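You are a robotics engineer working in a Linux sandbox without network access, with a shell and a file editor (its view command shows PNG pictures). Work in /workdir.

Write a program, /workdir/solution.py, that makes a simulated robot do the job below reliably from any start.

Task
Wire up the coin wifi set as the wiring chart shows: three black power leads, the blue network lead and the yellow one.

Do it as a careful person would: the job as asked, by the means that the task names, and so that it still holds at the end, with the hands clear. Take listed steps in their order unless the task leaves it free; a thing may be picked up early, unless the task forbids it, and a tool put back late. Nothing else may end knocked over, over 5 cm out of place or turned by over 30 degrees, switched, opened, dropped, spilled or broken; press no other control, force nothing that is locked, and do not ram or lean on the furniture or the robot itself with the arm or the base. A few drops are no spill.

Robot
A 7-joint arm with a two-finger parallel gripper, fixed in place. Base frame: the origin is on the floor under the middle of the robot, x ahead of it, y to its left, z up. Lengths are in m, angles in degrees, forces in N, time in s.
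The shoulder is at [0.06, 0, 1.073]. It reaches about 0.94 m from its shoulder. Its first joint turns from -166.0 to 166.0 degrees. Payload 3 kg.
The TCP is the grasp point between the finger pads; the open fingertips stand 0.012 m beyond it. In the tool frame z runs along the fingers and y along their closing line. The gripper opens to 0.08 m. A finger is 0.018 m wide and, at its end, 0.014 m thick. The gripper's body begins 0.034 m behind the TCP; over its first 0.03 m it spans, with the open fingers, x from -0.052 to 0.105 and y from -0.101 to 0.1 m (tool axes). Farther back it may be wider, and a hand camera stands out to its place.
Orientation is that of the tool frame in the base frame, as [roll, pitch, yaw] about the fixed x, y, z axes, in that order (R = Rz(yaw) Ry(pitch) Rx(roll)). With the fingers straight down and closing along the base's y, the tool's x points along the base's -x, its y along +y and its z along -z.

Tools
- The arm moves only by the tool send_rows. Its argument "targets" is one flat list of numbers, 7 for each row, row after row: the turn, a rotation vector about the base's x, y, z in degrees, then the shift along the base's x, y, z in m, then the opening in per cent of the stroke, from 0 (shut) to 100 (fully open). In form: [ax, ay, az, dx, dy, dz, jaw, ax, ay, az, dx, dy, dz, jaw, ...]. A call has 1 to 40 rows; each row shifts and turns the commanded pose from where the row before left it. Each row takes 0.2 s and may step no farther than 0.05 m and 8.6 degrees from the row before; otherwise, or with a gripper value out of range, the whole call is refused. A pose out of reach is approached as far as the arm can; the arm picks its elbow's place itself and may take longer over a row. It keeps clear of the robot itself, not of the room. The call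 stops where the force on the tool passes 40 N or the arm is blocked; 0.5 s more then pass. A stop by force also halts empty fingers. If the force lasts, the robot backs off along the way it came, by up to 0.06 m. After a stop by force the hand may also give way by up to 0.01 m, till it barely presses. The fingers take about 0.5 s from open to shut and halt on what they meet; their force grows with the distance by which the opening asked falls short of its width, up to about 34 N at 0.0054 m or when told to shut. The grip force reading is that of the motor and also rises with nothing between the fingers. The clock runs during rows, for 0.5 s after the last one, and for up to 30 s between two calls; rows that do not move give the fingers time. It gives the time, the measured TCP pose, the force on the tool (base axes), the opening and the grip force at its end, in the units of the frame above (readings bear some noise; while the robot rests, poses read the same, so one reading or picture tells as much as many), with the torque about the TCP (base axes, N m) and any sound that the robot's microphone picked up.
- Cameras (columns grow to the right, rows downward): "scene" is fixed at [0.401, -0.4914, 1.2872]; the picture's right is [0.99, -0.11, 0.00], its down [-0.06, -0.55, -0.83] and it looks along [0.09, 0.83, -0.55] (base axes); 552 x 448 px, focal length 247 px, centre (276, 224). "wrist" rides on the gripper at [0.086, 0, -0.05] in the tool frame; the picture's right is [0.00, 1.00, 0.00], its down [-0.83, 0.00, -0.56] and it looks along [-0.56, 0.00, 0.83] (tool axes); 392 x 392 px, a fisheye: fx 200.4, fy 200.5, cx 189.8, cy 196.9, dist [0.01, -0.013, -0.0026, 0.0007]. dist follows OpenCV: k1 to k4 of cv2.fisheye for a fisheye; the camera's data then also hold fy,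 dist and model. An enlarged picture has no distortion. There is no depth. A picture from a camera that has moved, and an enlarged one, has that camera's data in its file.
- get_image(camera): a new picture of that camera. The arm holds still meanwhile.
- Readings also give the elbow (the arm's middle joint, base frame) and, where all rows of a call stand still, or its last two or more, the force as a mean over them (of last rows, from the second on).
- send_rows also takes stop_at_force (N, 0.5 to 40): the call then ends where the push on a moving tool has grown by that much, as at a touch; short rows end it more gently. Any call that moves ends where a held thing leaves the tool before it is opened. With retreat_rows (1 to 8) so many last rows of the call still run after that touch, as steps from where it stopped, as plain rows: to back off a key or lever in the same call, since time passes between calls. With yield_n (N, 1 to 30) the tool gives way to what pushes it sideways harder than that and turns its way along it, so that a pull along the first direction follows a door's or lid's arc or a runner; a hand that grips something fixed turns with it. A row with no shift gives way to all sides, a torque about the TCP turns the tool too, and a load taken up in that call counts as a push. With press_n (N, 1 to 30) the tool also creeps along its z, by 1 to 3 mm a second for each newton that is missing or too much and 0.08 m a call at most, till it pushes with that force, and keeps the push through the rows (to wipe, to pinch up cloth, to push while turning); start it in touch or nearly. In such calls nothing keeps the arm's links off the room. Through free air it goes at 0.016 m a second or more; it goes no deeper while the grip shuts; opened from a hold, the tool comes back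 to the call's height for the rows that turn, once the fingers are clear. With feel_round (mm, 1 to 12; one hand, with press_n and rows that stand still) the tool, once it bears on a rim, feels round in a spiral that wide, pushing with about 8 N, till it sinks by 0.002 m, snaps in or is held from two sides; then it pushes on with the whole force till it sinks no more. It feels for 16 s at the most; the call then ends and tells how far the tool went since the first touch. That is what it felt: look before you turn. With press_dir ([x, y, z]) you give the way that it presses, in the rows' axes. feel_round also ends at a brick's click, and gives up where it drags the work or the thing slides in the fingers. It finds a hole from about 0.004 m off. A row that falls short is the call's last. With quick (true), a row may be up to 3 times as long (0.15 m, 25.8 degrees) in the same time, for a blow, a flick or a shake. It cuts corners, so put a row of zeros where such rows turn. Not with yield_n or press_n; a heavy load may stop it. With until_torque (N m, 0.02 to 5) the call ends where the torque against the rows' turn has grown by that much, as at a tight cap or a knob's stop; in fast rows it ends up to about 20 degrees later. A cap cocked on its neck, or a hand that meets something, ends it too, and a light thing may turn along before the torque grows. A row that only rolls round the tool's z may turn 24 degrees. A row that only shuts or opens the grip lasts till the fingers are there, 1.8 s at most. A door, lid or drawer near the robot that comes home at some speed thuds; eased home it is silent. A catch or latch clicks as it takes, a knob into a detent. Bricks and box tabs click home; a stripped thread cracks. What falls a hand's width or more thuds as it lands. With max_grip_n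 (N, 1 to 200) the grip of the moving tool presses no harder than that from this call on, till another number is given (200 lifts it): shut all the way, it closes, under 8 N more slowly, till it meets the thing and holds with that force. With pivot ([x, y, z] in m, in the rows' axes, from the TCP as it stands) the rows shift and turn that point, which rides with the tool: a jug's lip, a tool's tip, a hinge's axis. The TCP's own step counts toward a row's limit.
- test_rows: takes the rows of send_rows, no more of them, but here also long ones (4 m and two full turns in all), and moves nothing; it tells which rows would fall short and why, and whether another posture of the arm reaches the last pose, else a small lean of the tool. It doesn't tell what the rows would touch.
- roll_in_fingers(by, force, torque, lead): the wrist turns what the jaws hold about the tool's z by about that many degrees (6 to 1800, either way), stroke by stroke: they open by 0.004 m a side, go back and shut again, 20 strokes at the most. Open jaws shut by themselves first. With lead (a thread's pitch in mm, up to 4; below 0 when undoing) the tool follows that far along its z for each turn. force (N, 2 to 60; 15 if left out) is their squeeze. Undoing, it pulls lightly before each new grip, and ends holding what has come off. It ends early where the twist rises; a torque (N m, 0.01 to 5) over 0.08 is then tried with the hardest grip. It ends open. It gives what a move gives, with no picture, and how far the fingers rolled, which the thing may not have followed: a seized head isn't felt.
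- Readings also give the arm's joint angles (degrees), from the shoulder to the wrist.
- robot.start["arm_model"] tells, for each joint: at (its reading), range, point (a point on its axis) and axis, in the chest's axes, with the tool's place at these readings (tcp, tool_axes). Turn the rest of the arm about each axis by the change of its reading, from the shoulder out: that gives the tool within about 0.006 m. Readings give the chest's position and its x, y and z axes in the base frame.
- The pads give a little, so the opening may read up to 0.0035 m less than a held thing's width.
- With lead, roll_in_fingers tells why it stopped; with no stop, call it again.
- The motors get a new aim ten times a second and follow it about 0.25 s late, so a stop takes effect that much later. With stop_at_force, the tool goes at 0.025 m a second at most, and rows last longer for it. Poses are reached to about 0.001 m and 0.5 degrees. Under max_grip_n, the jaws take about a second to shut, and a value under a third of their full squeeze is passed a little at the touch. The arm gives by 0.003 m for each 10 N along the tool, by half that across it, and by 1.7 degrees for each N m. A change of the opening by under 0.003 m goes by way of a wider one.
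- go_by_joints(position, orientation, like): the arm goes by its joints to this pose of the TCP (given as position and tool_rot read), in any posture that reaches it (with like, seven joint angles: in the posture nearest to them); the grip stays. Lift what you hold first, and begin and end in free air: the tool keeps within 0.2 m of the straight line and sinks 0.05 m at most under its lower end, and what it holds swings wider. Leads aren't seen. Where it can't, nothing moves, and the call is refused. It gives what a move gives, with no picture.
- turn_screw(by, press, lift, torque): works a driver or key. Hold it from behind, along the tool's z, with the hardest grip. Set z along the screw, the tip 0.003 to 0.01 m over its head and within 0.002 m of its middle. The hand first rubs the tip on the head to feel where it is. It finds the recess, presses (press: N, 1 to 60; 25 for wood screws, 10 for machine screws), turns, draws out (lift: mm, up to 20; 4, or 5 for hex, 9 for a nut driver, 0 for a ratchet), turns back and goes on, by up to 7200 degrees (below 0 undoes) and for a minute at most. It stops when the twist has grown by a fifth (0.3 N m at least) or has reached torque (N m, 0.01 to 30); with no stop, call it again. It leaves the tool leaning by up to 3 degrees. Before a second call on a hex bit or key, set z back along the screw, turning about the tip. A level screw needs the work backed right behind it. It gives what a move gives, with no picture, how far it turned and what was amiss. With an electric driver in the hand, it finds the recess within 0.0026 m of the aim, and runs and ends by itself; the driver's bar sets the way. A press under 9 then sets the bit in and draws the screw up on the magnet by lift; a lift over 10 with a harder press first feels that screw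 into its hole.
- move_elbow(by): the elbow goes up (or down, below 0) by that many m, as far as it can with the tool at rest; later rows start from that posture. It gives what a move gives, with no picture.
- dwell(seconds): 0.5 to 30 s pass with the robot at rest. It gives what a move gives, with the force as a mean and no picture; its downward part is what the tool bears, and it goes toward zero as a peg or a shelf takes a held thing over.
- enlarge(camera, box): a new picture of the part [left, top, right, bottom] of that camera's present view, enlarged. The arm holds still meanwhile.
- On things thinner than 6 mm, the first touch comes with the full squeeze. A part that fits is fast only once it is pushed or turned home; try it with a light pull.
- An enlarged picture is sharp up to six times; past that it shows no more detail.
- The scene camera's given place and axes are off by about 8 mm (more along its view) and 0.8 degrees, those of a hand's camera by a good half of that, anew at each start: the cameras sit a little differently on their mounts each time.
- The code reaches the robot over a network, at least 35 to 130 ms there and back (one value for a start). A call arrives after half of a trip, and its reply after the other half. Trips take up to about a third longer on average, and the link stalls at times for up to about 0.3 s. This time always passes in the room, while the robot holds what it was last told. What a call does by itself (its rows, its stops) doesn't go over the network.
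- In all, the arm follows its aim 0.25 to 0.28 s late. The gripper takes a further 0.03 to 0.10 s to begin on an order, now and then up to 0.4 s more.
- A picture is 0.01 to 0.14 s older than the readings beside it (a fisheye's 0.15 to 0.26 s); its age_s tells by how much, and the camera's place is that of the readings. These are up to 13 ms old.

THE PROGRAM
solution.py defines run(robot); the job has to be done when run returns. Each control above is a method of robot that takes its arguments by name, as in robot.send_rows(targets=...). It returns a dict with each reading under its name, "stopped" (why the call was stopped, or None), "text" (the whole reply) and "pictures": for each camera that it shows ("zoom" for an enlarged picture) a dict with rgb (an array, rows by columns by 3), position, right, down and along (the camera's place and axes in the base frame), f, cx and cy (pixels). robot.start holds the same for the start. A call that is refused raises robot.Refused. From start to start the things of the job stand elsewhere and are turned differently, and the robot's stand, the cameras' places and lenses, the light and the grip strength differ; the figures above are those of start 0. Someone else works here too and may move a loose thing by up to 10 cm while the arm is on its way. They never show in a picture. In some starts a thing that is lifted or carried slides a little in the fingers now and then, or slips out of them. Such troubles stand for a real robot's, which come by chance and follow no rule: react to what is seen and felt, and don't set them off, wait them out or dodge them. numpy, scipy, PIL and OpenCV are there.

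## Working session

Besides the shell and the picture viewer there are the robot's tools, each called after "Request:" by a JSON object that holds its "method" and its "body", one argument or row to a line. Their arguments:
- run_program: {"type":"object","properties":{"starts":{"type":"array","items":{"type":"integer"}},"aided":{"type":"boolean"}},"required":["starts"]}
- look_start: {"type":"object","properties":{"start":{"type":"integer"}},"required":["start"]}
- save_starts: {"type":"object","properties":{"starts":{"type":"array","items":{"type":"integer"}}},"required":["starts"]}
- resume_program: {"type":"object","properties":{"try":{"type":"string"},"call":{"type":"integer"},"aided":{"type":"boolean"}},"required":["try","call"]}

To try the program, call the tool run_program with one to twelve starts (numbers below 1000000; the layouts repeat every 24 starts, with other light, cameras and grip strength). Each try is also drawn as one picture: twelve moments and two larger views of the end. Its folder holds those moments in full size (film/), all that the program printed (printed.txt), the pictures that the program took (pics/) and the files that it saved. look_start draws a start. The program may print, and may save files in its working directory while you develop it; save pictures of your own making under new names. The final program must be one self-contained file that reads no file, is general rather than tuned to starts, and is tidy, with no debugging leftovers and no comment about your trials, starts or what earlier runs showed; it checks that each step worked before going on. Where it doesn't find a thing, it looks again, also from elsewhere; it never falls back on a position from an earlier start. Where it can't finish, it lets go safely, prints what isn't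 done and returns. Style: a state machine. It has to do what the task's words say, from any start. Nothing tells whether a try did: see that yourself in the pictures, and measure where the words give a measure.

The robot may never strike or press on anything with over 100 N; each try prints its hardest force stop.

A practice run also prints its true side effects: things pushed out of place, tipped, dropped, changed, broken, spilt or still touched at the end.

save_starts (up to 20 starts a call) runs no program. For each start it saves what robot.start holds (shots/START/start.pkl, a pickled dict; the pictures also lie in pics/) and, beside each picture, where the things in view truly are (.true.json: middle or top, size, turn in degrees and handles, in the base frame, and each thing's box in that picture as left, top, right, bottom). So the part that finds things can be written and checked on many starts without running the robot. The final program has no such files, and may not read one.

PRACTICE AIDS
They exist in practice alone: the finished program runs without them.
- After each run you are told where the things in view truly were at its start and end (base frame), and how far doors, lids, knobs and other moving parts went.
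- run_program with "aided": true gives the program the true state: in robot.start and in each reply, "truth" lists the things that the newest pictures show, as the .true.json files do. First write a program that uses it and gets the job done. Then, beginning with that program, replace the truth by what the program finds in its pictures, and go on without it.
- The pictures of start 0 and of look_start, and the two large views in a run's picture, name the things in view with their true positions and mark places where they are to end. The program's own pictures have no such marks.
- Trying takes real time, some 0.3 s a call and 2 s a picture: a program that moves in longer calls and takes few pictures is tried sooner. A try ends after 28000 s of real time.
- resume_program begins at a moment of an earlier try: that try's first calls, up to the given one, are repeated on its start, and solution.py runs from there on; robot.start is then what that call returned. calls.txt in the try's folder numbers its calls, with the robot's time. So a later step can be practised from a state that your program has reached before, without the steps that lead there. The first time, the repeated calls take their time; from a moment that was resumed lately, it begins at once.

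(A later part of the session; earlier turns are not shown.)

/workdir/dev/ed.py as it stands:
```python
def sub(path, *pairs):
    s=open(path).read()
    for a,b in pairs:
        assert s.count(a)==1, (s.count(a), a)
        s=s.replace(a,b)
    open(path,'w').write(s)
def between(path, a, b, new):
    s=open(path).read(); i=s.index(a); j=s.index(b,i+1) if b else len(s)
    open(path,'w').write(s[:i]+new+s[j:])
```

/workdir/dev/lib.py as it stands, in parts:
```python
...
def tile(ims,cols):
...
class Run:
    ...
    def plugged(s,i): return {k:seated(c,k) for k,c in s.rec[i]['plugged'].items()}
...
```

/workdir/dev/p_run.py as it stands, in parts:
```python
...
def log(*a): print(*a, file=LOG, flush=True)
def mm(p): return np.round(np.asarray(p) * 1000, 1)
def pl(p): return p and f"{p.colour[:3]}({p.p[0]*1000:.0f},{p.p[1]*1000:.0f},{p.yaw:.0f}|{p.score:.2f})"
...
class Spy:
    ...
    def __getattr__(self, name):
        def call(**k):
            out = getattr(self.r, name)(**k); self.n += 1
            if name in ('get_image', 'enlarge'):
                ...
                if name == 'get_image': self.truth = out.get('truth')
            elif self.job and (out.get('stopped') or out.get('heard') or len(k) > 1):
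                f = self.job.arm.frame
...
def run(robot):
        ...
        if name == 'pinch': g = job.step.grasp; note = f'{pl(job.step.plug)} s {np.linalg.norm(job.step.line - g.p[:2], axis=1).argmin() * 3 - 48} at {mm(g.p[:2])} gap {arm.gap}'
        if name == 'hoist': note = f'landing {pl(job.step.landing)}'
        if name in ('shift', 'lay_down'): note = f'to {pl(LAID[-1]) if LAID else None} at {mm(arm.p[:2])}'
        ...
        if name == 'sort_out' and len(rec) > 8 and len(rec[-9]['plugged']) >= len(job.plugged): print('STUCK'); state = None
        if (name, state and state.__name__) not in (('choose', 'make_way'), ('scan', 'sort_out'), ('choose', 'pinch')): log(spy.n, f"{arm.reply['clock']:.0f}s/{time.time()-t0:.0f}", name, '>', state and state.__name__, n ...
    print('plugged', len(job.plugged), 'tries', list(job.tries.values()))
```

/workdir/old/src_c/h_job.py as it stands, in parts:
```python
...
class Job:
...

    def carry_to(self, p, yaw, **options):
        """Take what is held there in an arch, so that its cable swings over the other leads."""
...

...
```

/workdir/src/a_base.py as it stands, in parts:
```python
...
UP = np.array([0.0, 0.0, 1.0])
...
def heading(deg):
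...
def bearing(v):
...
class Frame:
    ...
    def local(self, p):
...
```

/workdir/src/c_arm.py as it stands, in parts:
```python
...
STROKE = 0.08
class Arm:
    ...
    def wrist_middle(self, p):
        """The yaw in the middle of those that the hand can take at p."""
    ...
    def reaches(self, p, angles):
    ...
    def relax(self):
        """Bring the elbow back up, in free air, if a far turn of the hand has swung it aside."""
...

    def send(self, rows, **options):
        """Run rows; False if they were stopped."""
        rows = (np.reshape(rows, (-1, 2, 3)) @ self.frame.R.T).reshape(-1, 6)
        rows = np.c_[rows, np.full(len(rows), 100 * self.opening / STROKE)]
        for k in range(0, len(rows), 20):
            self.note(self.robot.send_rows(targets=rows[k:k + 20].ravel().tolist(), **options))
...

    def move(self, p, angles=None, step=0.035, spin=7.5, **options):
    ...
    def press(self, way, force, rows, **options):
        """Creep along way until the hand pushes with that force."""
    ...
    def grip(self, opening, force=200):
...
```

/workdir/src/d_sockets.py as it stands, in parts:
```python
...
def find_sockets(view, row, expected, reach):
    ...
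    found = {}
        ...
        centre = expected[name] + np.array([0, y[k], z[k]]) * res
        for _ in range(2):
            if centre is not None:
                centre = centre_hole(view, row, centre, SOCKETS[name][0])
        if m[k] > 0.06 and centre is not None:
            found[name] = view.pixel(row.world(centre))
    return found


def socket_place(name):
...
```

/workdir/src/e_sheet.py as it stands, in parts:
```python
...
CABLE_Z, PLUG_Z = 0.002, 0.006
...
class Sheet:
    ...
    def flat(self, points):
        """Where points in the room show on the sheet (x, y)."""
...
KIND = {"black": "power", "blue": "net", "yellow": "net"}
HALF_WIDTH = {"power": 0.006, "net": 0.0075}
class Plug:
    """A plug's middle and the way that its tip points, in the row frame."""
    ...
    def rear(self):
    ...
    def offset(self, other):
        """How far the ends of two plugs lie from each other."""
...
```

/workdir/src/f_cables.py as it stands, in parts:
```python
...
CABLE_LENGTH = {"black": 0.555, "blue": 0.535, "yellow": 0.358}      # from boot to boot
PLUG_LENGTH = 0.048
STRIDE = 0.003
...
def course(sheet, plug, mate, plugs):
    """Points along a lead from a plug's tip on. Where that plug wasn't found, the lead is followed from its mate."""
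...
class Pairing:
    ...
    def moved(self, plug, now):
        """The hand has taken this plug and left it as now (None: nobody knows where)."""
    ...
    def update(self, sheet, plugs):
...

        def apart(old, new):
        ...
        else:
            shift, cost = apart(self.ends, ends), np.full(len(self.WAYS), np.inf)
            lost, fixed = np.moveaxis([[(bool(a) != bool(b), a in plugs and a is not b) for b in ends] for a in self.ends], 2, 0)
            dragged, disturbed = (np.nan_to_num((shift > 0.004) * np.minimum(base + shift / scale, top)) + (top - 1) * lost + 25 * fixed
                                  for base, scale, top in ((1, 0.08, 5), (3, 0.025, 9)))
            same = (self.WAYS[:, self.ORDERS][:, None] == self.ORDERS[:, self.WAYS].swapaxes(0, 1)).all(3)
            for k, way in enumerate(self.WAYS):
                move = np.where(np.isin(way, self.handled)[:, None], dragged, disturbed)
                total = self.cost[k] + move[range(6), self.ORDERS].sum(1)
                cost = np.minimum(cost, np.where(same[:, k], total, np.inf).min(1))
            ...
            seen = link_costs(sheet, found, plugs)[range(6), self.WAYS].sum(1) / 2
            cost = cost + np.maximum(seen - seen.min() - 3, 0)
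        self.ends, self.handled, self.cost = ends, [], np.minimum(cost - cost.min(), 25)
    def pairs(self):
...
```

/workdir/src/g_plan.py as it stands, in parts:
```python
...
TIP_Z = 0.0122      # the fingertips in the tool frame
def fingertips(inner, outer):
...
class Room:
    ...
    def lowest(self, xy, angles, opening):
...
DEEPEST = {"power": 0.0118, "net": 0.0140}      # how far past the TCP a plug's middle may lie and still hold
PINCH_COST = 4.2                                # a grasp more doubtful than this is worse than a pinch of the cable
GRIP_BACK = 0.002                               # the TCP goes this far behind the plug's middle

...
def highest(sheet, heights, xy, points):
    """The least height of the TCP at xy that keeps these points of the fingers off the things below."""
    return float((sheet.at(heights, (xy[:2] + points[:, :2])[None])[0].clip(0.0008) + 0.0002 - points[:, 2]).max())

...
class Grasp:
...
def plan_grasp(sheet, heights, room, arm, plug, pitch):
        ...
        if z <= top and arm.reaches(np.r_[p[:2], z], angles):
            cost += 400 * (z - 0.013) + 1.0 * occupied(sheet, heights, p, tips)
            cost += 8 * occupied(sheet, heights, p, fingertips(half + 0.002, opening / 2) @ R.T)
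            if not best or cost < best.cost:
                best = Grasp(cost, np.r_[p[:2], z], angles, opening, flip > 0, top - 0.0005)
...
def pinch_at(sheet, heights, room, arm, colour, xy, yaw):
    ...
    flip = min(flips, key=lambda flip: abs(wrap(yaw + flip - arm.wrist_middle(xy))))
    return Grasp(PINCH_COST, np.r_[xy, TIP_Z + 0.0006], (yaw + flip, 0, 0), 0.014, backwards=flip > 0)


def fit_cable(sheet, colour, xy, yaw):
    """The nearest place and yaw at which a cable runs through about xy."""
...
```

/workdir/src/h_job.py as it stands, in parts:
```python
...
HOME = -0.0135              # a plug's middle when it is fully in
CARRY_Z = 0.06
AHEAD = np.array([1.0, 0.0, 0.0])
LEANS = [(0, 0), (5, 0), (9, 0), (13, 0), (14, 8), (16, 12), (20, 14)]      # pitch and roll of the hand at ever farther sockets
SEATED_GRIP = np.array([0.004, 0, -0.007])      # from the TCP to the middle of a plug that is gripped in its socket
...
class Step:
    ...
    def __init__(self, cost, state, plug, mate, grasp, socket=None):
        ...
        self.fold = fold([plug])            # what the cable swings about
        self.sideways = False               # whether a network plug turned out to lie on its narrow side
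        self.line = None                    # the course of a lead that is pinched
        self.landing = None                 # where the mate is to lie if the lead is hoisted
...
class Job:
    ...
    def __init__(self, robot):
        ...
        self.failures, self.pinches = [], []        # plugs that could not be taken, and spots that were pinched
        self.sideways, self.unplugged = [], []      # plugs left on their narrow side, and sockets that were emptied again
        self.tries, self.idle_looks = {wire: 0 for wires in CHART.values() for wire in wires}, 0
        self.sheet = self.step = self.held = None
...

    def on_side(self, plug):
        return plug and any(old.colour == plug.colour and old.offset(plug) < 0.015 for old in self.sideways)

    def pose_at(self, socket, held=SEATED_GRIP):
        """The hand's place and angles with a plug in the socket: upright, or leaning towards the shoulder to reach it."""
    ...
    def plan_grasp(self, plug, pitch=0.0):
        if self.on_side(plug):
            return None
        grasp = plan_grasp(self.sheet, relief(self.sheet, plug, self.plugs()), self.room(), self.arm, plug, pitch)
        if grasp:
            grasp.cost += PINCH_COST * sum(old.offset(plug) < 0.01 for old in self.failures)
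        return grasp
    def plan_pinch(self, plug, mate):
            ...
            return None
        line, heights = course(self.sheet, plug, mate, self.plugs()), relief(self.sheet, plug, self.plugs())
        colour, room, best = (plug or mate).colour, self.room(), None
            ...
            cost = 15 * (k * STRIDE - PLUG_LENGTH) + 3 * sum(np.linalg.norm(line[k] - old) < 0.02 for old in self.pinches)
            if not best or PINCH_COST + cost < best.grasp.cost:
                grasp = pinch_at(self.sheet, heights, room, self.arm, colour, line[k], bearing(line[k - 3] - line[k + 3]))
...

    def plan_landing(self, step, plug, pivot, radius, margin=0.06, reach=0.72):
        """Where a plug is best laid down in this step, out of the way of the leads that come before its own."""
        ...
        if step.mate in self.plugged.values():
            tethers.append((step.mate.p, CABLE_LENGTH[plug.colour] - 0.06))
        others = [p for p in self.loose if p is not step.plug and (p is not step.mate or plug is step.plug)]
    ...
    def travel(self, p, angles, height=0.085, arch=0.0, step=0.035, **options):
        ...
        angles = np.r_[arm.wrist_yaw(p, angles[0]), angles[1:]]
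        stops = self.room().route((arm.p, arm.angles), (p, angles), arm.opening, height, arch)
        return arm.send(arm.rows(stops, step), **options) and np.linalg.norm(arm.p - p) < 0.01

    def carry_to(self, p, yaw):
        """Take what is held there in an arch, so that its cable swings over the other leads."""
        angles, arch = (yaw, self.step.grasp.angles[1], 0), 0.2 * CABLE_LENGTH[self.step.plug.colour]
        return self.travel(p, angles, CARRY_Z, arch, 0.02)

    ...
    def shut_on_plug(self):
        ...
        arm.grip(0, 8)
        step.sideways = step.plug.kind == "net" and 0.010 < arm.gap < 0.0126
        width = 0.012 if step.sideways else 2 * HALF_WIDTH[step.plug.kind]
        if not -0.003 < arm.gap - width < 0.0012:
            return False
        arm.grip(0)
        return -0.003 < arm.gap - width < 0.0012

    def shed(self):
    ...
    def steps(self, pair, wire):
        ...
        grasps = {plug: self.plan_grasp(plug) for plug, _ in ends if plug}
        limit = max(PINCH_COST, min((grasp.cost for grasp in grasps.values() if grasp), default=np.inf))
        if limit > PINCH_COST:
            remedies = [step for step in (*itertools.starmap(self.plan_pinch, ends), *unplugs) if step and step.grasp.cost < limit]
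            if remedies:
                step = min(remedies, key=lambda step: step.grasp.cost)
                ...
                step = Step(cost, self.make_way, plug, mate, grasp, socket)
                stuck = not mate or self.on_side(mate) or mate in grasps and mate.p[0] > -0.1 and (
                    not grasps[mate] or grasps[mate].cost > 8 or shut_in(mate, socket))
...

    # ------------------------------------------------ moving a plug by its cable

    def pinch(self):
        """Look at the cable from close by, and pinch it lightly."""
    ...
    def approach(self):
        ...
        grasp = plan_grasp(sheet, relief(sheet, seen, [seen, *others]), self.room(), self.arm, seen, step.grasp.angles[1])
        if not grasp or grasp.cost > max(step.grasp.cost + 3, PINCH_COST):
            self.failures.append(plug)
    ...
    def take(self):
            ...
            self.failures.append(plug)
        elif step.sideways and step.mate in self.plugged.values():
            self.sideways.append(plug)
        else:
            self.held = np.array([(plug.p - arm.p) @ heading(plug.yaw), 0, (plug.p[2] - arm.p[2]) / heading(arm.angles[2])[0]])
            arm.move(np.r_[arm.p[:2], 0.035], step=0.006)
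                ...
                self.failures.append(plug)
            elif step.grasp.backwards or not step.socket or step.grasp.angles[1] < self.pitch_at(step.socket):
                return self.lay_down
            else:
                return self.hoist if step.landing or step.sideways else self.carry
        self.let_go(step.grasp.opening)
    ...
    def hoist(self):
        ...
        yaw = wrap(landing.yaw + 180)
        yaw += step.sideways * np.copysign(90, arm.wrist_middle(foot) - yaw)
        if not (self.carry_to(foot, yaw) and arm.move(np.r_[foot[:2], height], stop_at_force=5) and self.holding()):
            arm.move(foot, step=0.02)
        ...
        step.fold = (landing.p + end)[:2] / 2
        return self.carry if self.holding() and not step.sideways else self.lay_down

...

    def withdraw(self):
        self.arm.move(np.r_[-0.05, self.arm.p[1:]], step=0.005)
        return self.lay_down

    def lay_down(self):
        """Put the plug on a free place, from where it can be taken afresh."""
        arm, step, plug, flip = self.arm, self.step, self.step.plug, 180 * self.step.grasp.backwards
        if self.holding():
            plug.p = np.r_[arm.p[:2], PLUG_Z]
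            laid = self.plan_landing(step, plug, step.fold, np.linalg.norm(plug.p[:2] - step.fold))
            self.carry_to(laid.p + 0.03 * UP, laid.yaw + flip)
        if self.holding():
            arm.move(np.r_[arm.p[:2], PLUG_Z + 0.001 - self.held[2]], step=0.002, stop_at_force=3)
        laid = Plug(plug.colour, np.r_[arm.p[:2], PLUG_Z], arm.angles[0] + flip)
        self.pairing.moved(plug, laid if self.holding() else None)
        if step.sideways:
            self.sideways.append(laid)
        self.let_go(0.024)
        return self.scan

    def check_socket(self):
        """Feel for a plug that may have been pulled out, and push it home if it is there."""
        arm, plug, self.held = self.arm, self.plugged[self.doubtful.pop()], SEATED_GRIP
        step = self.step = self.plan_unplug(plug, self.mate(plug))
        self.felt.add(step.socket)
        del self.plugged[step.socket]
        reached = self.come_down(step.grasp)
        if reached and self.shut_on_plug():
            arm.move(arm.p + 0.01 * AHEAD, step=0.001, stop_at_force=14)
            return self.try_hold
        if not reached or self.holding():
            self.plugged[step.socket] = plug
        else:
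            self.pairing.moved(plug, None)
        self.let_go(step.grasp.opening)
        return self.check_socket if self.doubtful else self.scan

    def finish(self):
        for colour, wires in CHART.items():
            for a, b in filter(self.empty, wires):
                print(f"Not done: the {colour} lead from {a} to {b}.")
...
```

```bash
cd /workdir && cp -r src old/src_d && cat > /tmp/e1.py <<'E'
exec(open('/workdir/dev/ed.py').read())
sub('/workdir/src/f_cables.py',
('''            shift, cost = apart(self.ends, ends), np.full(len(self.WAYS), np.inf)
            lost, fixed = np.moveaxis([[(bool(a) != bool(b), a in plugs and a is not b) for b in ends] for a in self.ends], 2, 0)
            dragged, disturbed = (np.nan_to_num((shift > 0.004) * np.minimum(base + shift / scale, top)) + (top - 1) * lost + 25 * fixed
                                  for base, scale, top in ((1, 0.08, 5), (3, 0.025, 9)))
''','''            lost, fixed = np.moveaxis([[(bool(a) != bool(b), a in plugs and a is not b) for b in ends] for a in self.ends], 2, 0)
            surprise = np.log1p((np.nan_to_num(apart(self.ends, ends)) + 0.15 * lost) / 0.003) + 10 * fixed
            cost = np.full(len(self.WAYS), np.inf)
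'''),
('''                move = np.where(np.isin(way, self.handled)[:, None], dragged, disturbed)
''','''                move = surprise * np.where(np.isin(way, self.handled), 2.4, 3.8)[:, None]     # a handled plug drags its mate
'''),
('cost = cost + np.maximum(seen - seen.min() - 3, 0)','cost = cost + 0.5 * np.maximum(seen - seen.min() - 3, 0)'))

sub('/workdir/src/c_arm.py',
('''    def send(self, rows, **options):
        """Run rows; False if they were stopped."""
        rows = (np.reshape(rows, (-1, 2, 3)) @ self.frame.R.T).reshape(-1, 6)
        rows = np.c_[rows, np.full(len(rows), 100 * self.opening / STROKE)]
''','''    def send(self, rows, widen=0.0, **options):
        """Run rows, with the fingers opening so much wider on the way; False if they were stopped."""
        rows, self.opening = (np.reshape(rows, (-1, 2, 3)) @ self.frame.R.T).reshape(-1, 6), self.opening + widen
        rows = np.c_[rows, np.linspace(self.opening - widen, self.opening, len(rows)) * 100 / STROKE]
'''))

sub('/workdir/src/g_plan.py',
('.clip(0.0008) + 0.0002','.clip(0.0012) + 0.0002'),
('''            cost += 400 * (z - 0.013) + 1.0 * occupied(sheet, heights, p, tips)
            cost += 8 * occupied(sheet, heights, p, fingertips(half + 0.002, opening / 2) @ R.T)
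''','''            cost += 400 * (z - 0.0135) + 1.0 * occupied(sheet, heights, p, tips)
            cost += WEDGE_COST[plug.kind] * occupied(sheet, heights, p, fingertips(half + 0.002, opening / 2) @ R.T)
'''),
('''PINCH_COST = 4.2                                # a grasp more doubtful than this is worse than a pinch of the cable
''','''WEDGE_COST = {"power": 8.0, "net": 1.5}         # for a cable between a finger and the plug
REMEDY_COST = 4.2                               # a grasp more doubtful than this is worse than clearing the way first
PINCH_COST = {"power": REMEDY_COST, "net": 9.5}     # a network plug that dangles may land on its side
'''),
('return Grasp(PINCH_COST, np.r_[xy, TIP_Z + 0.0006]','return Grasp(PINCH_COST[KIND[colour]], np.r_[xy, TIP_Z + 0.0006]'),
('''def fit_cable(''','''def plan_brush(sheet, heights, room, arm, plug):
    """Where the fingers come down astride a plug to wipe cables off it, the way that they go and how much they open."""
    way = 0.07 * heading(plug.yaw) * lies_across(sheet, heights, plug, -0.012, 0.024)
    p = np.r_[(plug.p - 0.4 * way)[:2], TIP_Z + 0.001]
    for widen, flip in itertools.product((0.045, 0.025), (0, 180)):
        angles = (plug.yaw + flip, 0, 0)
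        if all(room.lowest(p + t * way, angles, 0.022 + t * widen) < p[2] and arm.reaches(p + t * way, angles) for t in (0, 0.5, 1)):
            return Grasp(REMEDY_COST, p, angles, 0.022, top=0.03), way, widen
    return None


def fit_cable('''))

p='/workdir/src/h_job.py'
sub(p,
('''        self.sideways = False               # whether a network plug turned out to lie on its narrow side
''','''        self.askew = False                  # whether a network plug turned out not to lie flat
        self.stroke = None                  # the way and the widening of the fingers when they brush
'''),
('''        self.sideways, self.unplugged = [], []      # plugs left on their narrow side, and sockets that were emptied again
''','''        self.brushed, self.unplugged = [], []       # plugs that were brushed free, and sockets that were emptied again
        self.tipping = 1                            # the side to which the next plug is tipped over
'''),
('''    def on_side(self, plug):
        return plug and any(old.colour == plug.colour and old.offset(plug) < 0.015 for old in self.sideways)

''',''),
('''        if self.on_side(plug):
            return None
        grasp = plan_grasp(''','''        grasp = plan_grasp('''),
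('grasp.cost += PINCH_COST * sum(','grasp.cost += REMEDY_COST * sum('),
('''        if self.on_side(plug):
            return None
        line, heights''','''        line, heights'''),
('if not best or PINCH_COST + cost < best.grasp.cost:','if not best or PINCH_COST[KIND[colour]] + cost < best.grasp.cost:'),
('''    def plan_landing(self, step,''','''    def plan_brush(self, plug, mate):
        """A step that wipes other cables away from a network plug; or None."""
        if plug and plug.kind == "net":
            plan = plan_brush(self.sheet, relief(self.sheet, plug, self.plugs()), self.room(), self.arm, plug)
            if plan:
                step = Step(0.8, self.brush, plug, mate, plan[0])
                step.stroke = plan[1:]
                step.grasp.cost += 2.5 * sum(old.offset(plug) < 0.03 for old in self.brushed)
                return step
        return None

    def plan_landing(self, step,'''),
('CABLE_LENGTH[plug.colour] - 0.06))','CABLE_LENGTH[plug.colour] - 0.02))'),
('''        stops = self.room().route((arm.p, arm.angles), (p, angles), arm.opening, height, arch)
        return arm.send(arm.rows(stops, step), **options) and np.linalg.norm(arm.p - p) < 0.01
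''','''        for _ in range(2):
            stops = self.room().route((arm.p, arm.angles), (p, angles), arm.opening, height, arch)
            free = arm.send(arm.rows(stops, step), **options)
            if np.linalg.norm(arm.p - p) < 0.01 or arm.p[2] < 0.15 or not free:
                break
            arm.relax()
        return free and np.linalg.norm(arm.p - p) < 0.01
'''),
('''    def carry_to(self, p, yaw):''','''    def carry_to(self, p, yaw, **options):'''),
('return self.travel(p, angles, CARRY_Z, arch, 0.02)','return self.travel(p, angles, CARRY_Z, arch, 0.02, **options)'),
('''        step.sideways = step.plug.kind == "net" and 0.010 < arm.gap < 0.0126
        width = 0.012 if step.sideways else 2 * HALF_WIDTH[step.plug.kind]
        if not -0.003 < arm.gap - width < 0.0012:
            return False
        arm.grip(0)
        return -0.003 < arm.gap - width < 0.0012
''','''        widest = 0.0132 if step.plug.kind == "power" else 0.0162 if step.grasp.cost > 1 else 0.019
        if 0.009 < arm.gap < widest:
            arm.grip(0)
        step.askew = step.plug.kind == "net" and not 0.0126 < arm.gap < 0.0158
        return 0.009 < arm.gap < widest
'''),
('''        limit = max(PINCH_COST, min((grasp.cost for grasp in grasps.values() if grasp), default=np.inf))
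        if limit > PINCH_COST:
            remedies = [step for step in (*itertools.starmap(self.plan_pinch, ends), *unplugs) if step and step.grasp.cost < limit]
''','''        limit = max(REMEDY_COST, min((grasp.cost for grasp in grasps.values() if grasp), default=np.inf))
        if limit > REMEDY_COST:
            remedies = [plan(*end) for plan in (self.plan_brush, self.plan_pinch) for end in ends] + unplugs
            remedies = [step for step in remedies if step and step.grasp.cost < limit]
'''),
('stuck = not mate or self.on_side(mate) or mate in grasps','stuck = not mate or mate in grasps'),
('''    # ------------------------------------------------ moving a plug by its cable

''','''    # ------------------------------------------------ bringing a plug into the open

    def brush(self):
        """Come down astride the plug, and wipe whatever lies round it away with the fingertips."""
        arm, step, (way, widen) = self.arm, self.step, self.step.stroke
        self.brushed.append(step.plug)
        self.failures = [old for old in self.failures if old.offset(step.plug) > 0.01]
        if self.come_down(step.grasp):
            arm.press(-UP, 2.5, 4)
            arm.send(np.tile(np.r_[0, 0, 0, way / 12], (12, 1)), widen, press_n=2.5, press_dir=[0, 0, -1])
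        self.let_go(arm.opening)
        return self.scan

'''),
('max(step.grasp.cost + 3, PINCH_COST)','max(step.grasp.cost + 3, REMEDY_COST)'),
('''        elif step.sideways and step.mate in self.plugged.values():
            self.sideways.append(plug)
        else:
''','''        else:
            if step.askew and arm.gap < 0.0126:
                arm.grip(0.02)
                arm.move(np.r_[arm.p[:2], TIPPING_Z], step=0.003)
                arm.grip(0)
'''),
('''            elif step.grasp.backwards or not step.socket''','''            elif step.askew:
                return self.stretch
            elif step.grasp.backwards or not step.socket'''),
('return self.hoist if step.landing or step.sideways else self.carry','return self.hoist if step.landing else self.carry'),
('''        yaw += step.sideways * np.copysign(90, arm.wrist_middle(foot) - yaw)
''',''),
('return self.carry if self.holding() and not step.sideways else self.lay_down','return self.carry if self.holding() else self.lay_down'),
('''CARRY_Z = 0.06
''','''CARRY_Z = 0.06
TIPPING_Z = 0.0205          # the TCP's height when it takes a network plug that lies on its side by its upper edge
'''))
between(p,'    def withdraw(self):','    def check_socket(self):','''    def withdraw(self):
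        self.arm.move(np.r_[-0.05, self.arm.p[1:]], step=0.005)
        return self.stretch if self.step.plug.kind == "net" else self.lay_down

    def stretch(self):
        """Pull the lead taut against its plugged end, to take out bends that keep the plug from lying flat."""
        arm, step, length = self.arm, self.step, CABLE_LENGTH[self.step.plug.colour]
        if self.holding() and step.mate in self.plugged.values():
            step.fold = step.mate.rear()[:2] - [0.005, 0]
            yaw = self.plan_landing(step, step.plug, step.fold, length).yaw
            near, taut, beyond = (np.r_[step.fold, 0.045] + (length + more) * heading(yaw) for more in (-0.05, -0.005, 0.04))
            if self.carry_to(near, yaw + 180 * step.grasp.backwards, stop_at_force=4) and arm.move(taut, step=0.004, stop_at_force=3):
                arm.move(beyond, step=0.001, stop_at_force=3)
                arm.move(arm.p - 0.02 * heading(yaw), step=0.005)
        return self.lay_down

    def lay_down(self):
        """Put the plug on a free place, from where it can be taken afresh."""
        arm, step, plug, flip = self.arm, self.step, self.step.plug, 180 * self.step.grasp.backwards
        if self.holding():
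            plug.p = np.r_[arm.p[:2], PLUG_Z]
            laid = self.plan_landing(step, plug, step.fold, np.linalg.norm(plug.p[:2] - step.fold))
            self.carry_to(laid.p + 0.03 * UP, laid.yaw + flip)
        if self.holding() and step.askew:
            return self.tip_over
        if self.holding():
            arm.move(np.r_[arm.p[:2], PLUG_Z + 0.001 - self.held[2]], step=0.002, stop_at_force=3)
        self.pairing.moved(plug, Plug(plug.colour, np.r_[arm.p[:2], PLUG_Z], arm.angles[0] + flip) if self.holding() else None)
        self.let_go(0.024)
        return self.scan

    def tip_over(self):
        """Stand the plug on an edge with the hand rolled, and push it over onto its broad side."""
        arm, self.tipping = self.arm, -self.tipping
        side = min((self.tipping, -self.tipping), key=lambda side: self.room().lowest(arm.p, (arm.angles[0], 0, -25 * side), 0.02) > 0.03)
        angles = (arm.angles[0], 0, -25 * side)
        arm.move(arm.p, angles, spin=4)
        arm.move(np.r_[arm.p[:2], TIPPING_Z], angles, step=0.0012, stop_at_force=2.5)
        arm.grip(arm.gap + 0.005)
        arm.move(arm.p + 0.025 * heading(angles[0] + 90 * side) + 0.001 * UP, step=0.002, stop_at_force=5)
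        self.let_go(arm.opening)
        return self.scan

''')
sub('/workdir/dev/p_run.py',
("""            elif self.job and (out.get('stopped')""","""            elif self.job and name == 'send_rows' and not out.get('stopped') and 'press_n' not in k and np.linalg.norm(before + np.reshape(k['targets'], (-1, 7))[:, 3:6].sum(0) - out['position']) > .008:
                log('      ', self.n, 'short', mm(self.job.arm.frame.local(out['position'])), out['tool_rot'], out['joint angles'], out['text'][:200].replace('\\n', ' '))
            elif self.job and (out.get('stopped')"""),
("            out = getattr(self.r, name)(**k); self.n += 1","            before = self.job and np.array(self.job.arm.reply['position']); out = getattr(self.r, name)(**k); self.n += 1"),
("        if name == 'hoist':","        if name == 'brush': note = f'{pl(job.step.plug)} way {mm(job.step.stroke[0])} {job.step.stroke[1]}'\n        if name in ('tip_over', 'stretch'): note = f'at {mm(arm.p)} {arm.angles}'\n        if name == 'hoist':"),
("('choose', 'pinch'))","('choose', 'pinch'), ('choose', 'brush'))"))
E
python3 /tmp/e1.py; grep -n "PINCH_COST\|sideways" src/*.py
cat > dev/p_x11.py <<'E'

def resume(job):
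    """stress test: mess the net leads up, then wire only these"""
    arm = job.arm; state = job.find_devices
    while state != job.choose: state = state()
    log('SURVEYED'); rng = np.random.default_rng(int(arm.frame.o[0] * 1e4))
    for w in CHART['black']: job.tries[w] = TRIES
    for colour in ('blue', 'yellow'):
        a, b = job.pairs(colour)[0]
        if not (a and b): continue
        if a.p[0] > b.p[0]: a, b = b, a
        line, heights = course(job.sheet, a, b, job.plugs()), relief(job.sheet, a, job.plugs())
        for k in range(int((PLUG_LENGTH + rng.uniform(0.06, 0.16)) / STRIDE), len(line) - 4):
            g = pinch_at(job.sheet, heights, job.room(), arm, colour, line[k], bearing(line[k - 3] - line[k + 3]))
            if g: break
        if not g: continue
        job.step = Step(0, None, a, b, g); job.step.line = line
        if job.pinch() == job.shift:
            arm.move(np.r_[-0.17, arm.p[1], 0.22], step=0.02); arm.move(arm.p, arm.angles + [rng.choice([-70, 70]), 0, 0])
            arm.move(np.r_[-0.17, arm.p[1] + rng.uniform(-.05, .05), 0.03], step=0.01); job.let_go(0.016)
        job.scan(); job.sort_out(); log('MESSED', colour, k * 3 - 48)
    return job.scan
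E
dev/build.sh dev/p_run.py dev/p_x11.py
```

```text
src/g_plan.py:83:PINCH_COST = {"power": REMEDY_COST, "net": 9.5}     # a network plug that dangles may land on its side
src/g_plan.py:169:    return Grasp(PINCH_COST[KIND[colour]], np.r_[xy, TIP_Z + 0.0006], (yaw + flip, 0, 0), 0.014, backwards=flip > 0)
src/h_job.py:105:            if not best or PINCH_COST[KIND[colour]] + cost < best.grasp.cost:
```

Request:
{"method": "run_program", "body": {
  "starts": [25,26,28,30,32,37],
  "aided": true
}}

```text
start 25: the program ran to its end; ended at 312 s after 278 calls; force stops 0; side effects: none; picture: runs/025_start25/film.png
truly, at the start (base frame, m): power lead middle [0.255, 0.695, 0.743]; power plug middle [0.364, 0.576, 0.746], turned -130.0 degrees; power plug middle [0.39, 0.606, 0.746], turned -130.0 degrees; power lead middle [0.581, 0.304, 0.742]; power plug middle [0.443, 0.389, 0.746], turned 51.0 degrees; power plug middle [0.468, 0.42, 0.746], turned 51.0 degrees; power lead middle [0.149, 0.658, 0.742]; power plug middle [0.257, 0.538, 0.746], turned -131.0 degrees; power plug middle [0.283, 0.569, 0.746], turned -131.0 degrees; blue network lead middle [0.33, 0.607, 0.742]; blue network plug middle [0.44, 0.493, 0.746], turned -129.0 degrees; blue network plug middle [0.465, 0.524, 0.746], turned -129.0 degrees; yellow network lead middle [0.611, 0.403, 0.743]; yellow network plug middle [0.505, 0.444, 0.746], turned 59.0 degrees; yellow network plug middle [0.526, 0.478, 0.746], turned 59.0 degrees
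truly, at the end (base frame, m): power lead middle [0.254, 0.692, 0.743]; power plug middle [0.366, 0.574, 0.746], turned -128.0 degrees; power plug middle [0.39, 0.606, 0.746], turned -130.0 degrees; power lead middle [0.581, 0.304, 0.742]; power plug middle [0.443, 0.389, 0.746], turned 51.0 degrees; power plug middle [0.468, 0.42, 0.746], turned 51.0 degrees; power lead middle [0.159, 0.651, 0.742]; power plug middle [0.258, 0.538, 0.746], turned -130.0 degrees; power plug middle [0.295, 0.547, 0.746], turned -131.0 degrees; blue network lead middle [0.39, 0.537, 0.751]; blue network plug middle [0.575, 0.483, 0.767], turned -44.0 degrees; blue network plug middle [0.299, 0.759, 0.766], turned -44.0 degrees; yellow network lead middle [0.603, 0.358, 0.754]; yellow network plug middle [0.7, 0.358, 0.766], turned -45.0 degrees; yellow network plug middle [0.617, 0.441, 0.766], turned -45.0 degrees
Not done: the black lead from hub 24 V to aerial 24 V.
Not done: the black lead from hub 9 V to modem 9 V.
Not done: the black lead from hub 5 V to timer 5 V.
plugged 4 tries [20, 20, 20, 3, 2]

start 26: the program ran to its end; ended at 739 s after 543 calls; force stops 0; side effects: none; picture: runs/025_start26/film.png
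truly, at the start (base frame, m): power lead middle [0.319, 0.554, 0.742]; power plug middle [0.442, 0.45, 0.746], turned -123.0 degrees; power plug middle [0.464, 0.483, 0.746], turned -123.0 degrees; power lead middle [0.448, 0.164, 0.739]; power plug middle [0.384, 0.312, 0.746], turned 15.0 degrees; power plug middle [0.423, 0.323, 0.746], turned 15.0 degrees; power lead middle [0.1, 0.545, 0.742]; power plug middle [0.214, 0.427, 0.746], turned -129.0 degrees; power plug middle [0.232, 0.459, 0.746], turned -123.0 degrees; blue network lead middle [0.122, 0.579, 0.744]; blue network plug middle [0.26, 0.501, 0.746], turned -118.0 degrees; blue network plug middle [0.275, 0.538, 0.746], turned -112.0 degrees; yellow network lead middle [0.389, 0.318, 0.743]; yellow network plug middle [0.346, 0.423, 0.746], turned 12.0 degrees; yellow network plug middle [0.385, 0.432, 0.746], turned 12.0 degrees
truly, at the end (base frame, m): power lead middle [0.333, 0.574, 0.742]; power plug middle [0.439, 0.453, 0.746], turned -129.0 degrees; power plug middle [0.465, 0.482, 0.746], turned -123.0 degrees; power lead middle [0.421, 0.169, 0.731]; power plug middle [0.37, 0.325, 0.746], turned 15.0 degrees; power plug middle [0.424, 0.323, 0.746], turned 3.0 degrees; power lead middle [0.1, 0.545, 0.742]; power plug middle [0.214, 0.427, 0.746], turned -129.0 degrees; power plug middle [0.232, 0.458, 0.746], turned -124.0 degrees; blue network lead middle [0.376, 0.482, 0.75]; blue network plug middle [0.574, 0.412, 0.766], turned -48.0 degrees; blue network plug middle [0.299, 0.688, 0.766], turned -45.0 degrees; yellow network lead middle [0.415, 0.354, 0.752]; yellow network plug middle [0.594, 0.375, 0.748], turned 111.0 degrees; yellow network plug middle [0.293, 0.434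, 0.747], turned -165.0 degrees
STUCK
plugged 2 tries [20, 20, 20, 2, 8]

start 28: the program ran to its end; ended at 703 s after 471 calls; force stops 2, the hardest at 179 N; side effects: none; picture: runs/025_start28/film.png
truly, at the start (base frame, m): power lead middle [0.282, 0.608, 0.742]; power plug middle [0.398, 0.492, 0.746], turned -114.0 degrees; power plug middle [0.415, 0.529, 0.746], turned -114.0 degrees; power lead middle [0.526, 0.224, 0.742]; power plug middle [0.39, 0.312, 0.746], turned 50.0 degrees; power plug middle [0.416, 0.343, 0.746], turned 50.0 degrees; power lead middle [0.222, 0.477, 0.742]; power plug middle [0.307, 0.349, 0.746], turned -155.0 degrees; power plug middle [0.343, 0.366, 0.746], turned -155.0 degrees; blue network lead middle [0.156, 0.645, 0.742]; blue network plug middle [0.259, 0.524, 0.746], turned -132.0 degrees; blue network plug middle [0.286, 0.554, 0.746], turned -132.0 degrees; yellow network lead middle [0.576, 0.347, 0.743]; yellow network plug middle [0.471, 0.391, 0.746], turned 57.0 degrees; yellow network plug middle [0.493, 0.424, 0.746], turned 57.0 degrees
truly, at the end (base frame, m): power lead middle [0.282, 0.608, 0.742]; power plug middle [0.398, 0.492, 0.746], turned -114.0 degrees; power plug middle [0.415, 0.529, 0.746], turned -114.0 degrees; power lead middle [0.523, 0.223, 0.742]; power plug middle [0.39, 0.312, 0.746], turned 51.0 degrees; power plug middle [0.414, 0.343, 0.746], turned 45.0 degrees; power lead middle [0.222, 0.477, 0.742]; power plug middle [0.307, 0.349, 0.746], turned -155.0 degrees; power plug middle [0.343, 0.366, 0.746], turned -155.0 degrees; blue network lead middle [0.287, 0.507, 0.75]; blue network plug middle [0.473, 0.324, 0.749], turned 38.0 degrees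; blue network plug middle [0.299, 0.688, 0.766], turned -45.0 degrees; yellow network lead middle [0.45, 0.343, 0.745]; yellow network plug middle [0.48, 0.241, 0.75], turned 175.0 degrees; yellow network plug middle [0.522, 0.264, 0.747], turned -131.0 degrees
STUCK
plugged 1 tries [20, 20, 20, 8, 0]

start 30: the program ran to its end; ended at 302 s after 255 calls; force stops 0; side effects: none; picture: runs/025_start30/film.png
truly, at the start (base frame, m): power lead middle [0.329, 0.663, 0.742]; power plug middle [0.409, 0.533, 0.746], turned -157.0 degrees; power plug middle [0.446, 0.548, 0.746], turned -157.0 degrees; power lead middle [0.653, 0.274, 0.742]; power plug middle [0.526, 0.373, 0.746], turned 45.0 degrees; power plug middle [0.554, 0.401, 0.746], turned 45.0 degrees; power lead middle [0.218, 0.54, 0.742]; power plug middle [0.309, 0.414, 0.746], turned -149.0 degrees; power plug middle [0.344, 0.435, 0.746], turned -149.0 degrees; blue network lead middle [0.205, 0.664, 0.742]; blue network plug middle [0.288, 0.528, 0.746], turned -141.0 degrees; blue network plug middle [0.319, 0.553, 0.746], turned -141.0 degrees; yellow network lead middle [0.602, 0.407, 0.743]; yellow network plug middle [0.508, 0.472, 0.746], turned 45.0 degrees; yellow network plug middle [0.536, 0.5, 0.746], turned 45.0 degrees
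truly, at the end (base frame, m): power lead middle [0.329, 0.663, 0.742]; power plug middle [0.409, 0.533, 0.746], turned -157.0 degrees; power plug middle [0.446, 0.548, 0.746], turned -157.0 degrees; power lead middle [0.654, 0.275, 0.742]; power plug middle [0.531, 0.378, 0.746], turned 50.0 degrees; power plug middle [0.554, 0.401, 0.746], turned 45.0 degrees; power lead middle [0.217, 0.54, 0.742]; power plug middle [0.309, 0.414, 0.746], turned -149.0 degrees; power plug middle [0.343, 0.434, 0.746], turned -146.0 degrees; blue network lead middle [0.36, 0.538, 0.754]; blue network plug middle [0.299, 0.759, 0.766], turned 135.0 degrees; blue network plug middle [0.574, 0.483, 0.766], turned 135.0 degrees; yellow network lead middle [0.586, 0.32, 0.751]; yellow network plug middle [0.617, 0.441, 0.766], turned -45.0 degrees; yellow network plug middle [0.7, 0.358, 0.765], turned -45.0 degrees
Not done: the black lead from hub 24 V to aerial 24 V.
Not done: the black lead from hub 9 V to modem 9 V.
Not done: the black lead from hub 5 V to timer 5 V.
plugged 4 tries [20, 20, 20, 2, 2]

start 32: the program ran to its end; ended at 590 s after 500 calls; force stops 4, the hardest at 40 N; side effects: none; picture: runs/025_start32/film.png
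truly, at the start (base frame, m): power lead middle [0.56, 0.326, 0.742]; power plug middle [0.523, 0.169, 0.746], turned 174.0 degrees; power plug middle [0.563, 0.165, 0.746], turned 174.0 degrees; power lead middle [0.53, -0.206, 0.742]; power plug middle [0.436, -0.074, 0.746], turned 30.0 degrees; power plug middle [0.459, -0.062, 0.746], turned 29.0 degrees; power lead middle [0.488, 0.179, 0.745]; power plug middle [0.407, 0.042, 0.746], turned 158.0 degrees; power plug middle [0.445, 0.027, 0.746], turned 158.0 degrees; blue network lead middle [0.399, 0.317, 0.742]; blue network plug middle [0.418, 0.16, 0.746], turned -166.0 degrees; blue network plug middle [0.457, 0.169, 0.746], turned -166.0 degrees; yellow network lead middle [0.539, -0.079, 0.743]; yellow network plug middle [0.513, 0.031, 0.746], turned 4.0 degrees; yellow network plug middle [0.553, 0.035, 0.746], turned 3.0 degrees
truly, at the end (base frame, m): power lead middle [0.56, 0.326, 0.742]; power plug middle [0.523, 0.169, 0.746], turned 173.0 degrees; power plug middle [0.563, 0.165, 0.746], turned 174.0 degrees; power lead middle [0.532, -0.202, 0.742]; power plug middle [0.435, -0.074, 0.746], turned 29.0 degrees; power plug middle [0.452, -0.065, 0.746], turned 48.0 degrees; power lead middle [0.482, 0.179, 0.747]; power plug middle [0.41, 0.038, 0.746], turned 163.0 degrees; power plug middle [0.444, 0.027, 0.746], turned 158.0 degrees; blue network lead middle [0.535, 0.148, 0.766]; blue network plug middle [0.598, 0.325, 0.766], turned 90.0 degrees; blue network plug middle [0.598, -0.065, 0.766], turned 90.0 degrees; yellow network lead middle [0.374, -0.11, 0.749]; yellow network plug middle [0.373, 0.031, 0.747], turned -23.0 degrees; yellow network plug middle [0.492, -0.125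, 0.748], turned -58.0 degrees
STUCK
plugged 2 tries [20, 20, 20, 2, 10]

start 37: the program ran to its end; ended at 345 s after 285 calls; force stops 0; side effects: none; picture: runs/025_start37/film.png
truly, at the start (base frame, m): power lead middle [0.25, 0.675, 0.742]; power plug middle [0.315, 0.527, 0.746], turned -149.0 degrees; power plug middle [0.35, 0.548, 0.746], turned -149.0 degrees; power lead middle [0.527, 0.338, 0.742]; power plug middle [0.367, 0.365, 0.746], turned 66.0 degrees; power plug middle [0.377, 0.38, 0.746], turned 87.0 degrees; power lead middle [0.136, 0.471, 0.742]; power plug middle [0.258, 0.365, 0.746], turned -124.0 degrees; power plug middle [0.28, 0.399, 0.746], turned -124.0 degrees; blue network lead middle [0.207, 0.57, 0.742]; blue network plug middle [0.294, 0.438, 0.746], turned -139.0 degrees; blue network plug middle [0.325, 0.464, 0.746], turned -139.0 degrees; yellow network lead middle [0.529, 0.411, 0.743]; yellow network plug middle [0.468, 0.472, 0.746], turned 24.0 degrees; yellow network plug middle [0.42, 0.47, 0.746], turned 67.0 degrees
truly, at the end (base frame, m): power lead middle [0.25, 0.675, 0.742]; power plug middle [0.315, 0.527, 0.746], turned -149.0 degrees; power plug middle [0.35, 0.548, 0.746], turned -149.0 degrees; power lead middle [0.525, 0.336, 0.742]; power plug middle [0.367, 0.365, 0.746], turned 67.0 degrees; power plug middle [0.373, 0.38, 0.746], turned 80.0 degrees; power lead middle [0.131, 0.43, 0.695]; power plug middle [0.253, 0.349, 0.746], turned 64.0 degrees; power plug middle [0.265, 0.387, 0.746], turned 74.0 degrees; blue network lead middle [0.362, 0.466, 0.75]; blue network plug middle [0.575, 0.412, 0.766], turned -45.0 degrees; blue network plug middle [0.299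, 0.688, 0.766], turned -45.0 degrees; yellow network lead middle [0.589, 0.268, 0.762]; yellow network plug middle [0.7, 0.287, 0.766], turned 135.0 degrees; yellow network plug middle [0.617, 0.37, 0.766], turned -45.0 degrees
Not done: the black lead from hub 24 V to aerial 24 V.
Not done: the black lead from hub 9 V to modem 9 V.
Not done: the black lead from hub 5 V to timer 5 V.
plugged 4 tries [20, 20, 20, 2, 3]
```

```bash
cd /workdir; grep -n -B7 -A4 "passed its limit" runs/025_start28/log.txt | cut -c1-230; echo; grep -n -B3 -A1 "passed its limit" runs/025_start32/log.txt | cut -c1-200
```

```text
125-       351 send {'max_grip_n': 200} [-232.   574.5   12.9] F [-0.2  0.5  0. ] 0.0116  
126-       352 send {'max_grip_n': 200} [-232.   574.5   12.9] F [ 0.3 -0.3 -0.2] 0.0205  
127-       354 send {'max_grip_n': 200} [-231.7  574.3   20.4] F [-0.  -0.8  0. ] 0.0113  
128-355 530s/545 take > stretch gap 0.0113 held [  3.2   0.  -14.4]
129-       356 send {'stop_at_force': 4} [-308.6  791.9   61.2] F [ 0.1 -0.6 -0.9] 0.0113  
130-       357 send {'stop_at_force': 4} [-309.9  791.6   46.2] F [-0.1  0.1 -0.2] 0.0113  
131-       358 short [-309.7  791.3   46.2] [180.0, 0.0, -11.6] [106.6, 79.9, 6.6, 30.2, -6.9, 70.0, -58.3] clock: 546.6 position: [-0.1963, 0.7609, 0.7868] tool_rot: [180.0, 0.0, -11.6] contact_force: [0.1, -1.3, 0.5] ft_torque: 
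132:       359 send {'stop_at_force': 3} [-308.6  804.8   12.6] F [ -7.4 -18.9 -22.3] 0.0113 stopped in row 6: the force on the tool passed its limit at 179 N (the readings are from a 
133:       360 send {} [-298.1  818.3   36. ] F [ -4.2 -10.5  -9.4] 0.0113 stopped in row 1: the force on the tool passed its limit at 158 N (the readings are from a 
134-360 549s/570 stretch > lay_down at [-298.1  818.3   36. ] [112.7   6.4  -8.9]
135-       361 short [-294.1  813.2   73. ] [-170.6, 5.7, -20.7] [108.3, 92.5, 5.0, 6.2, -6.8, 70.5, -49.6] clock: 550.5 position: [-0.2007, 0.7874, 0.8136] tool_rot: [-170.6, 5.7, -20.7] contact_force: [0.0, 0.4, 0.0] ft_torque: 
136-       362 short [-290.7  809.2   65.5] [-170.8, 5.4, -20.4] [107.8, 93.3, 8.7, 5.8, -10.6, 70.4, -50.0] clock: 551.3 position: [-0.1955, 0.787, 0.8061] tool_rot: [-170.8, 5.4, -20.4] contact_force: [0.4, -1.3, 0.0] ft_torque:
137-362 551s/573 lay_down > tip_over to blu(-160,570,123|-4.26) at [-290.7  809.2]

118-361 391s/429 make_way > approach yel(-114,-70,31|0.92) -> aerial LAN cost 0.0  roll 0 z 13.6
119-       362 short [-190.7   -4.   111.9] [-164.6, -3.2, -88.7] [-163.9, 0.2, 164.6, 167.6, 46.0, -4.2, -137.4] clock: 402.4 position: [0.4198, -0.0696, 0.8527] tool_rot: [-164.6, -3.2, -88.7] conta
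120-365 403s/435 approach > choose yel(-114,-70,31|0.92) -> aerial LAN cost 0.0  roll 0 z 13.6
121:       369 send {'stop_at_force': 3} [-234.1  -21.    11.6] F [ 0.5 -0.2  0.1] 0.0227 stopped in row 12: the force on the tool passed its limit at 40 N (the readings are from a 
122-       371 send {'press_n': 2.5} [-234.4  -20.9   11.4] F [ 0.4 -1.   3.8] 0.0227  
123:       372 send {'press_n': 2.5} [-235.   -21.1   12.8] F [-0.5 -1.1  0.7] 0.0257 stopped in row 2: the force on the tool passed its limit at 40 N (the readings are from af 
124:       373 send {'max_grip_n': 200} [-234.5  -20.8   11.7] F [-0.6 -0.3  0.8] 0.0673 stopped in row 2: the force on the tool passed its limit at 40 N (the readings are from af 
125-       375 send {'max_grip_n': 200} [-233.6  -20.7   74.1] F [-0.2 -0.5  0.1] 0.0797  
--
133-       401 send {'max_grip_n': 8} [-233.2  -22.3   13.7] F [-0.2  1.  -0.1] 0.0118  
134-       402 send {'max_grip_n': 200} [-233.2  -22.3   13.6] F [-0.2 -0.2  0.9] 0.0112  
135-       403 send {'max_grip_n': 200} [-233.2  -22.3   13.6] F [-0.4  0.6  0. ] 0.0207  
136:       405 send {'max_grip_n': 200} [-233.3  -21.3   20.6] F [-1.2  0.1  4. ] 0.0111 stopped in row 1: the force on the tool passed its limit at 40 N (the readings are from af 
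137-406 457s/474 take > stretch gap 0.0111 held [  2.6   0.  -14.6]
```

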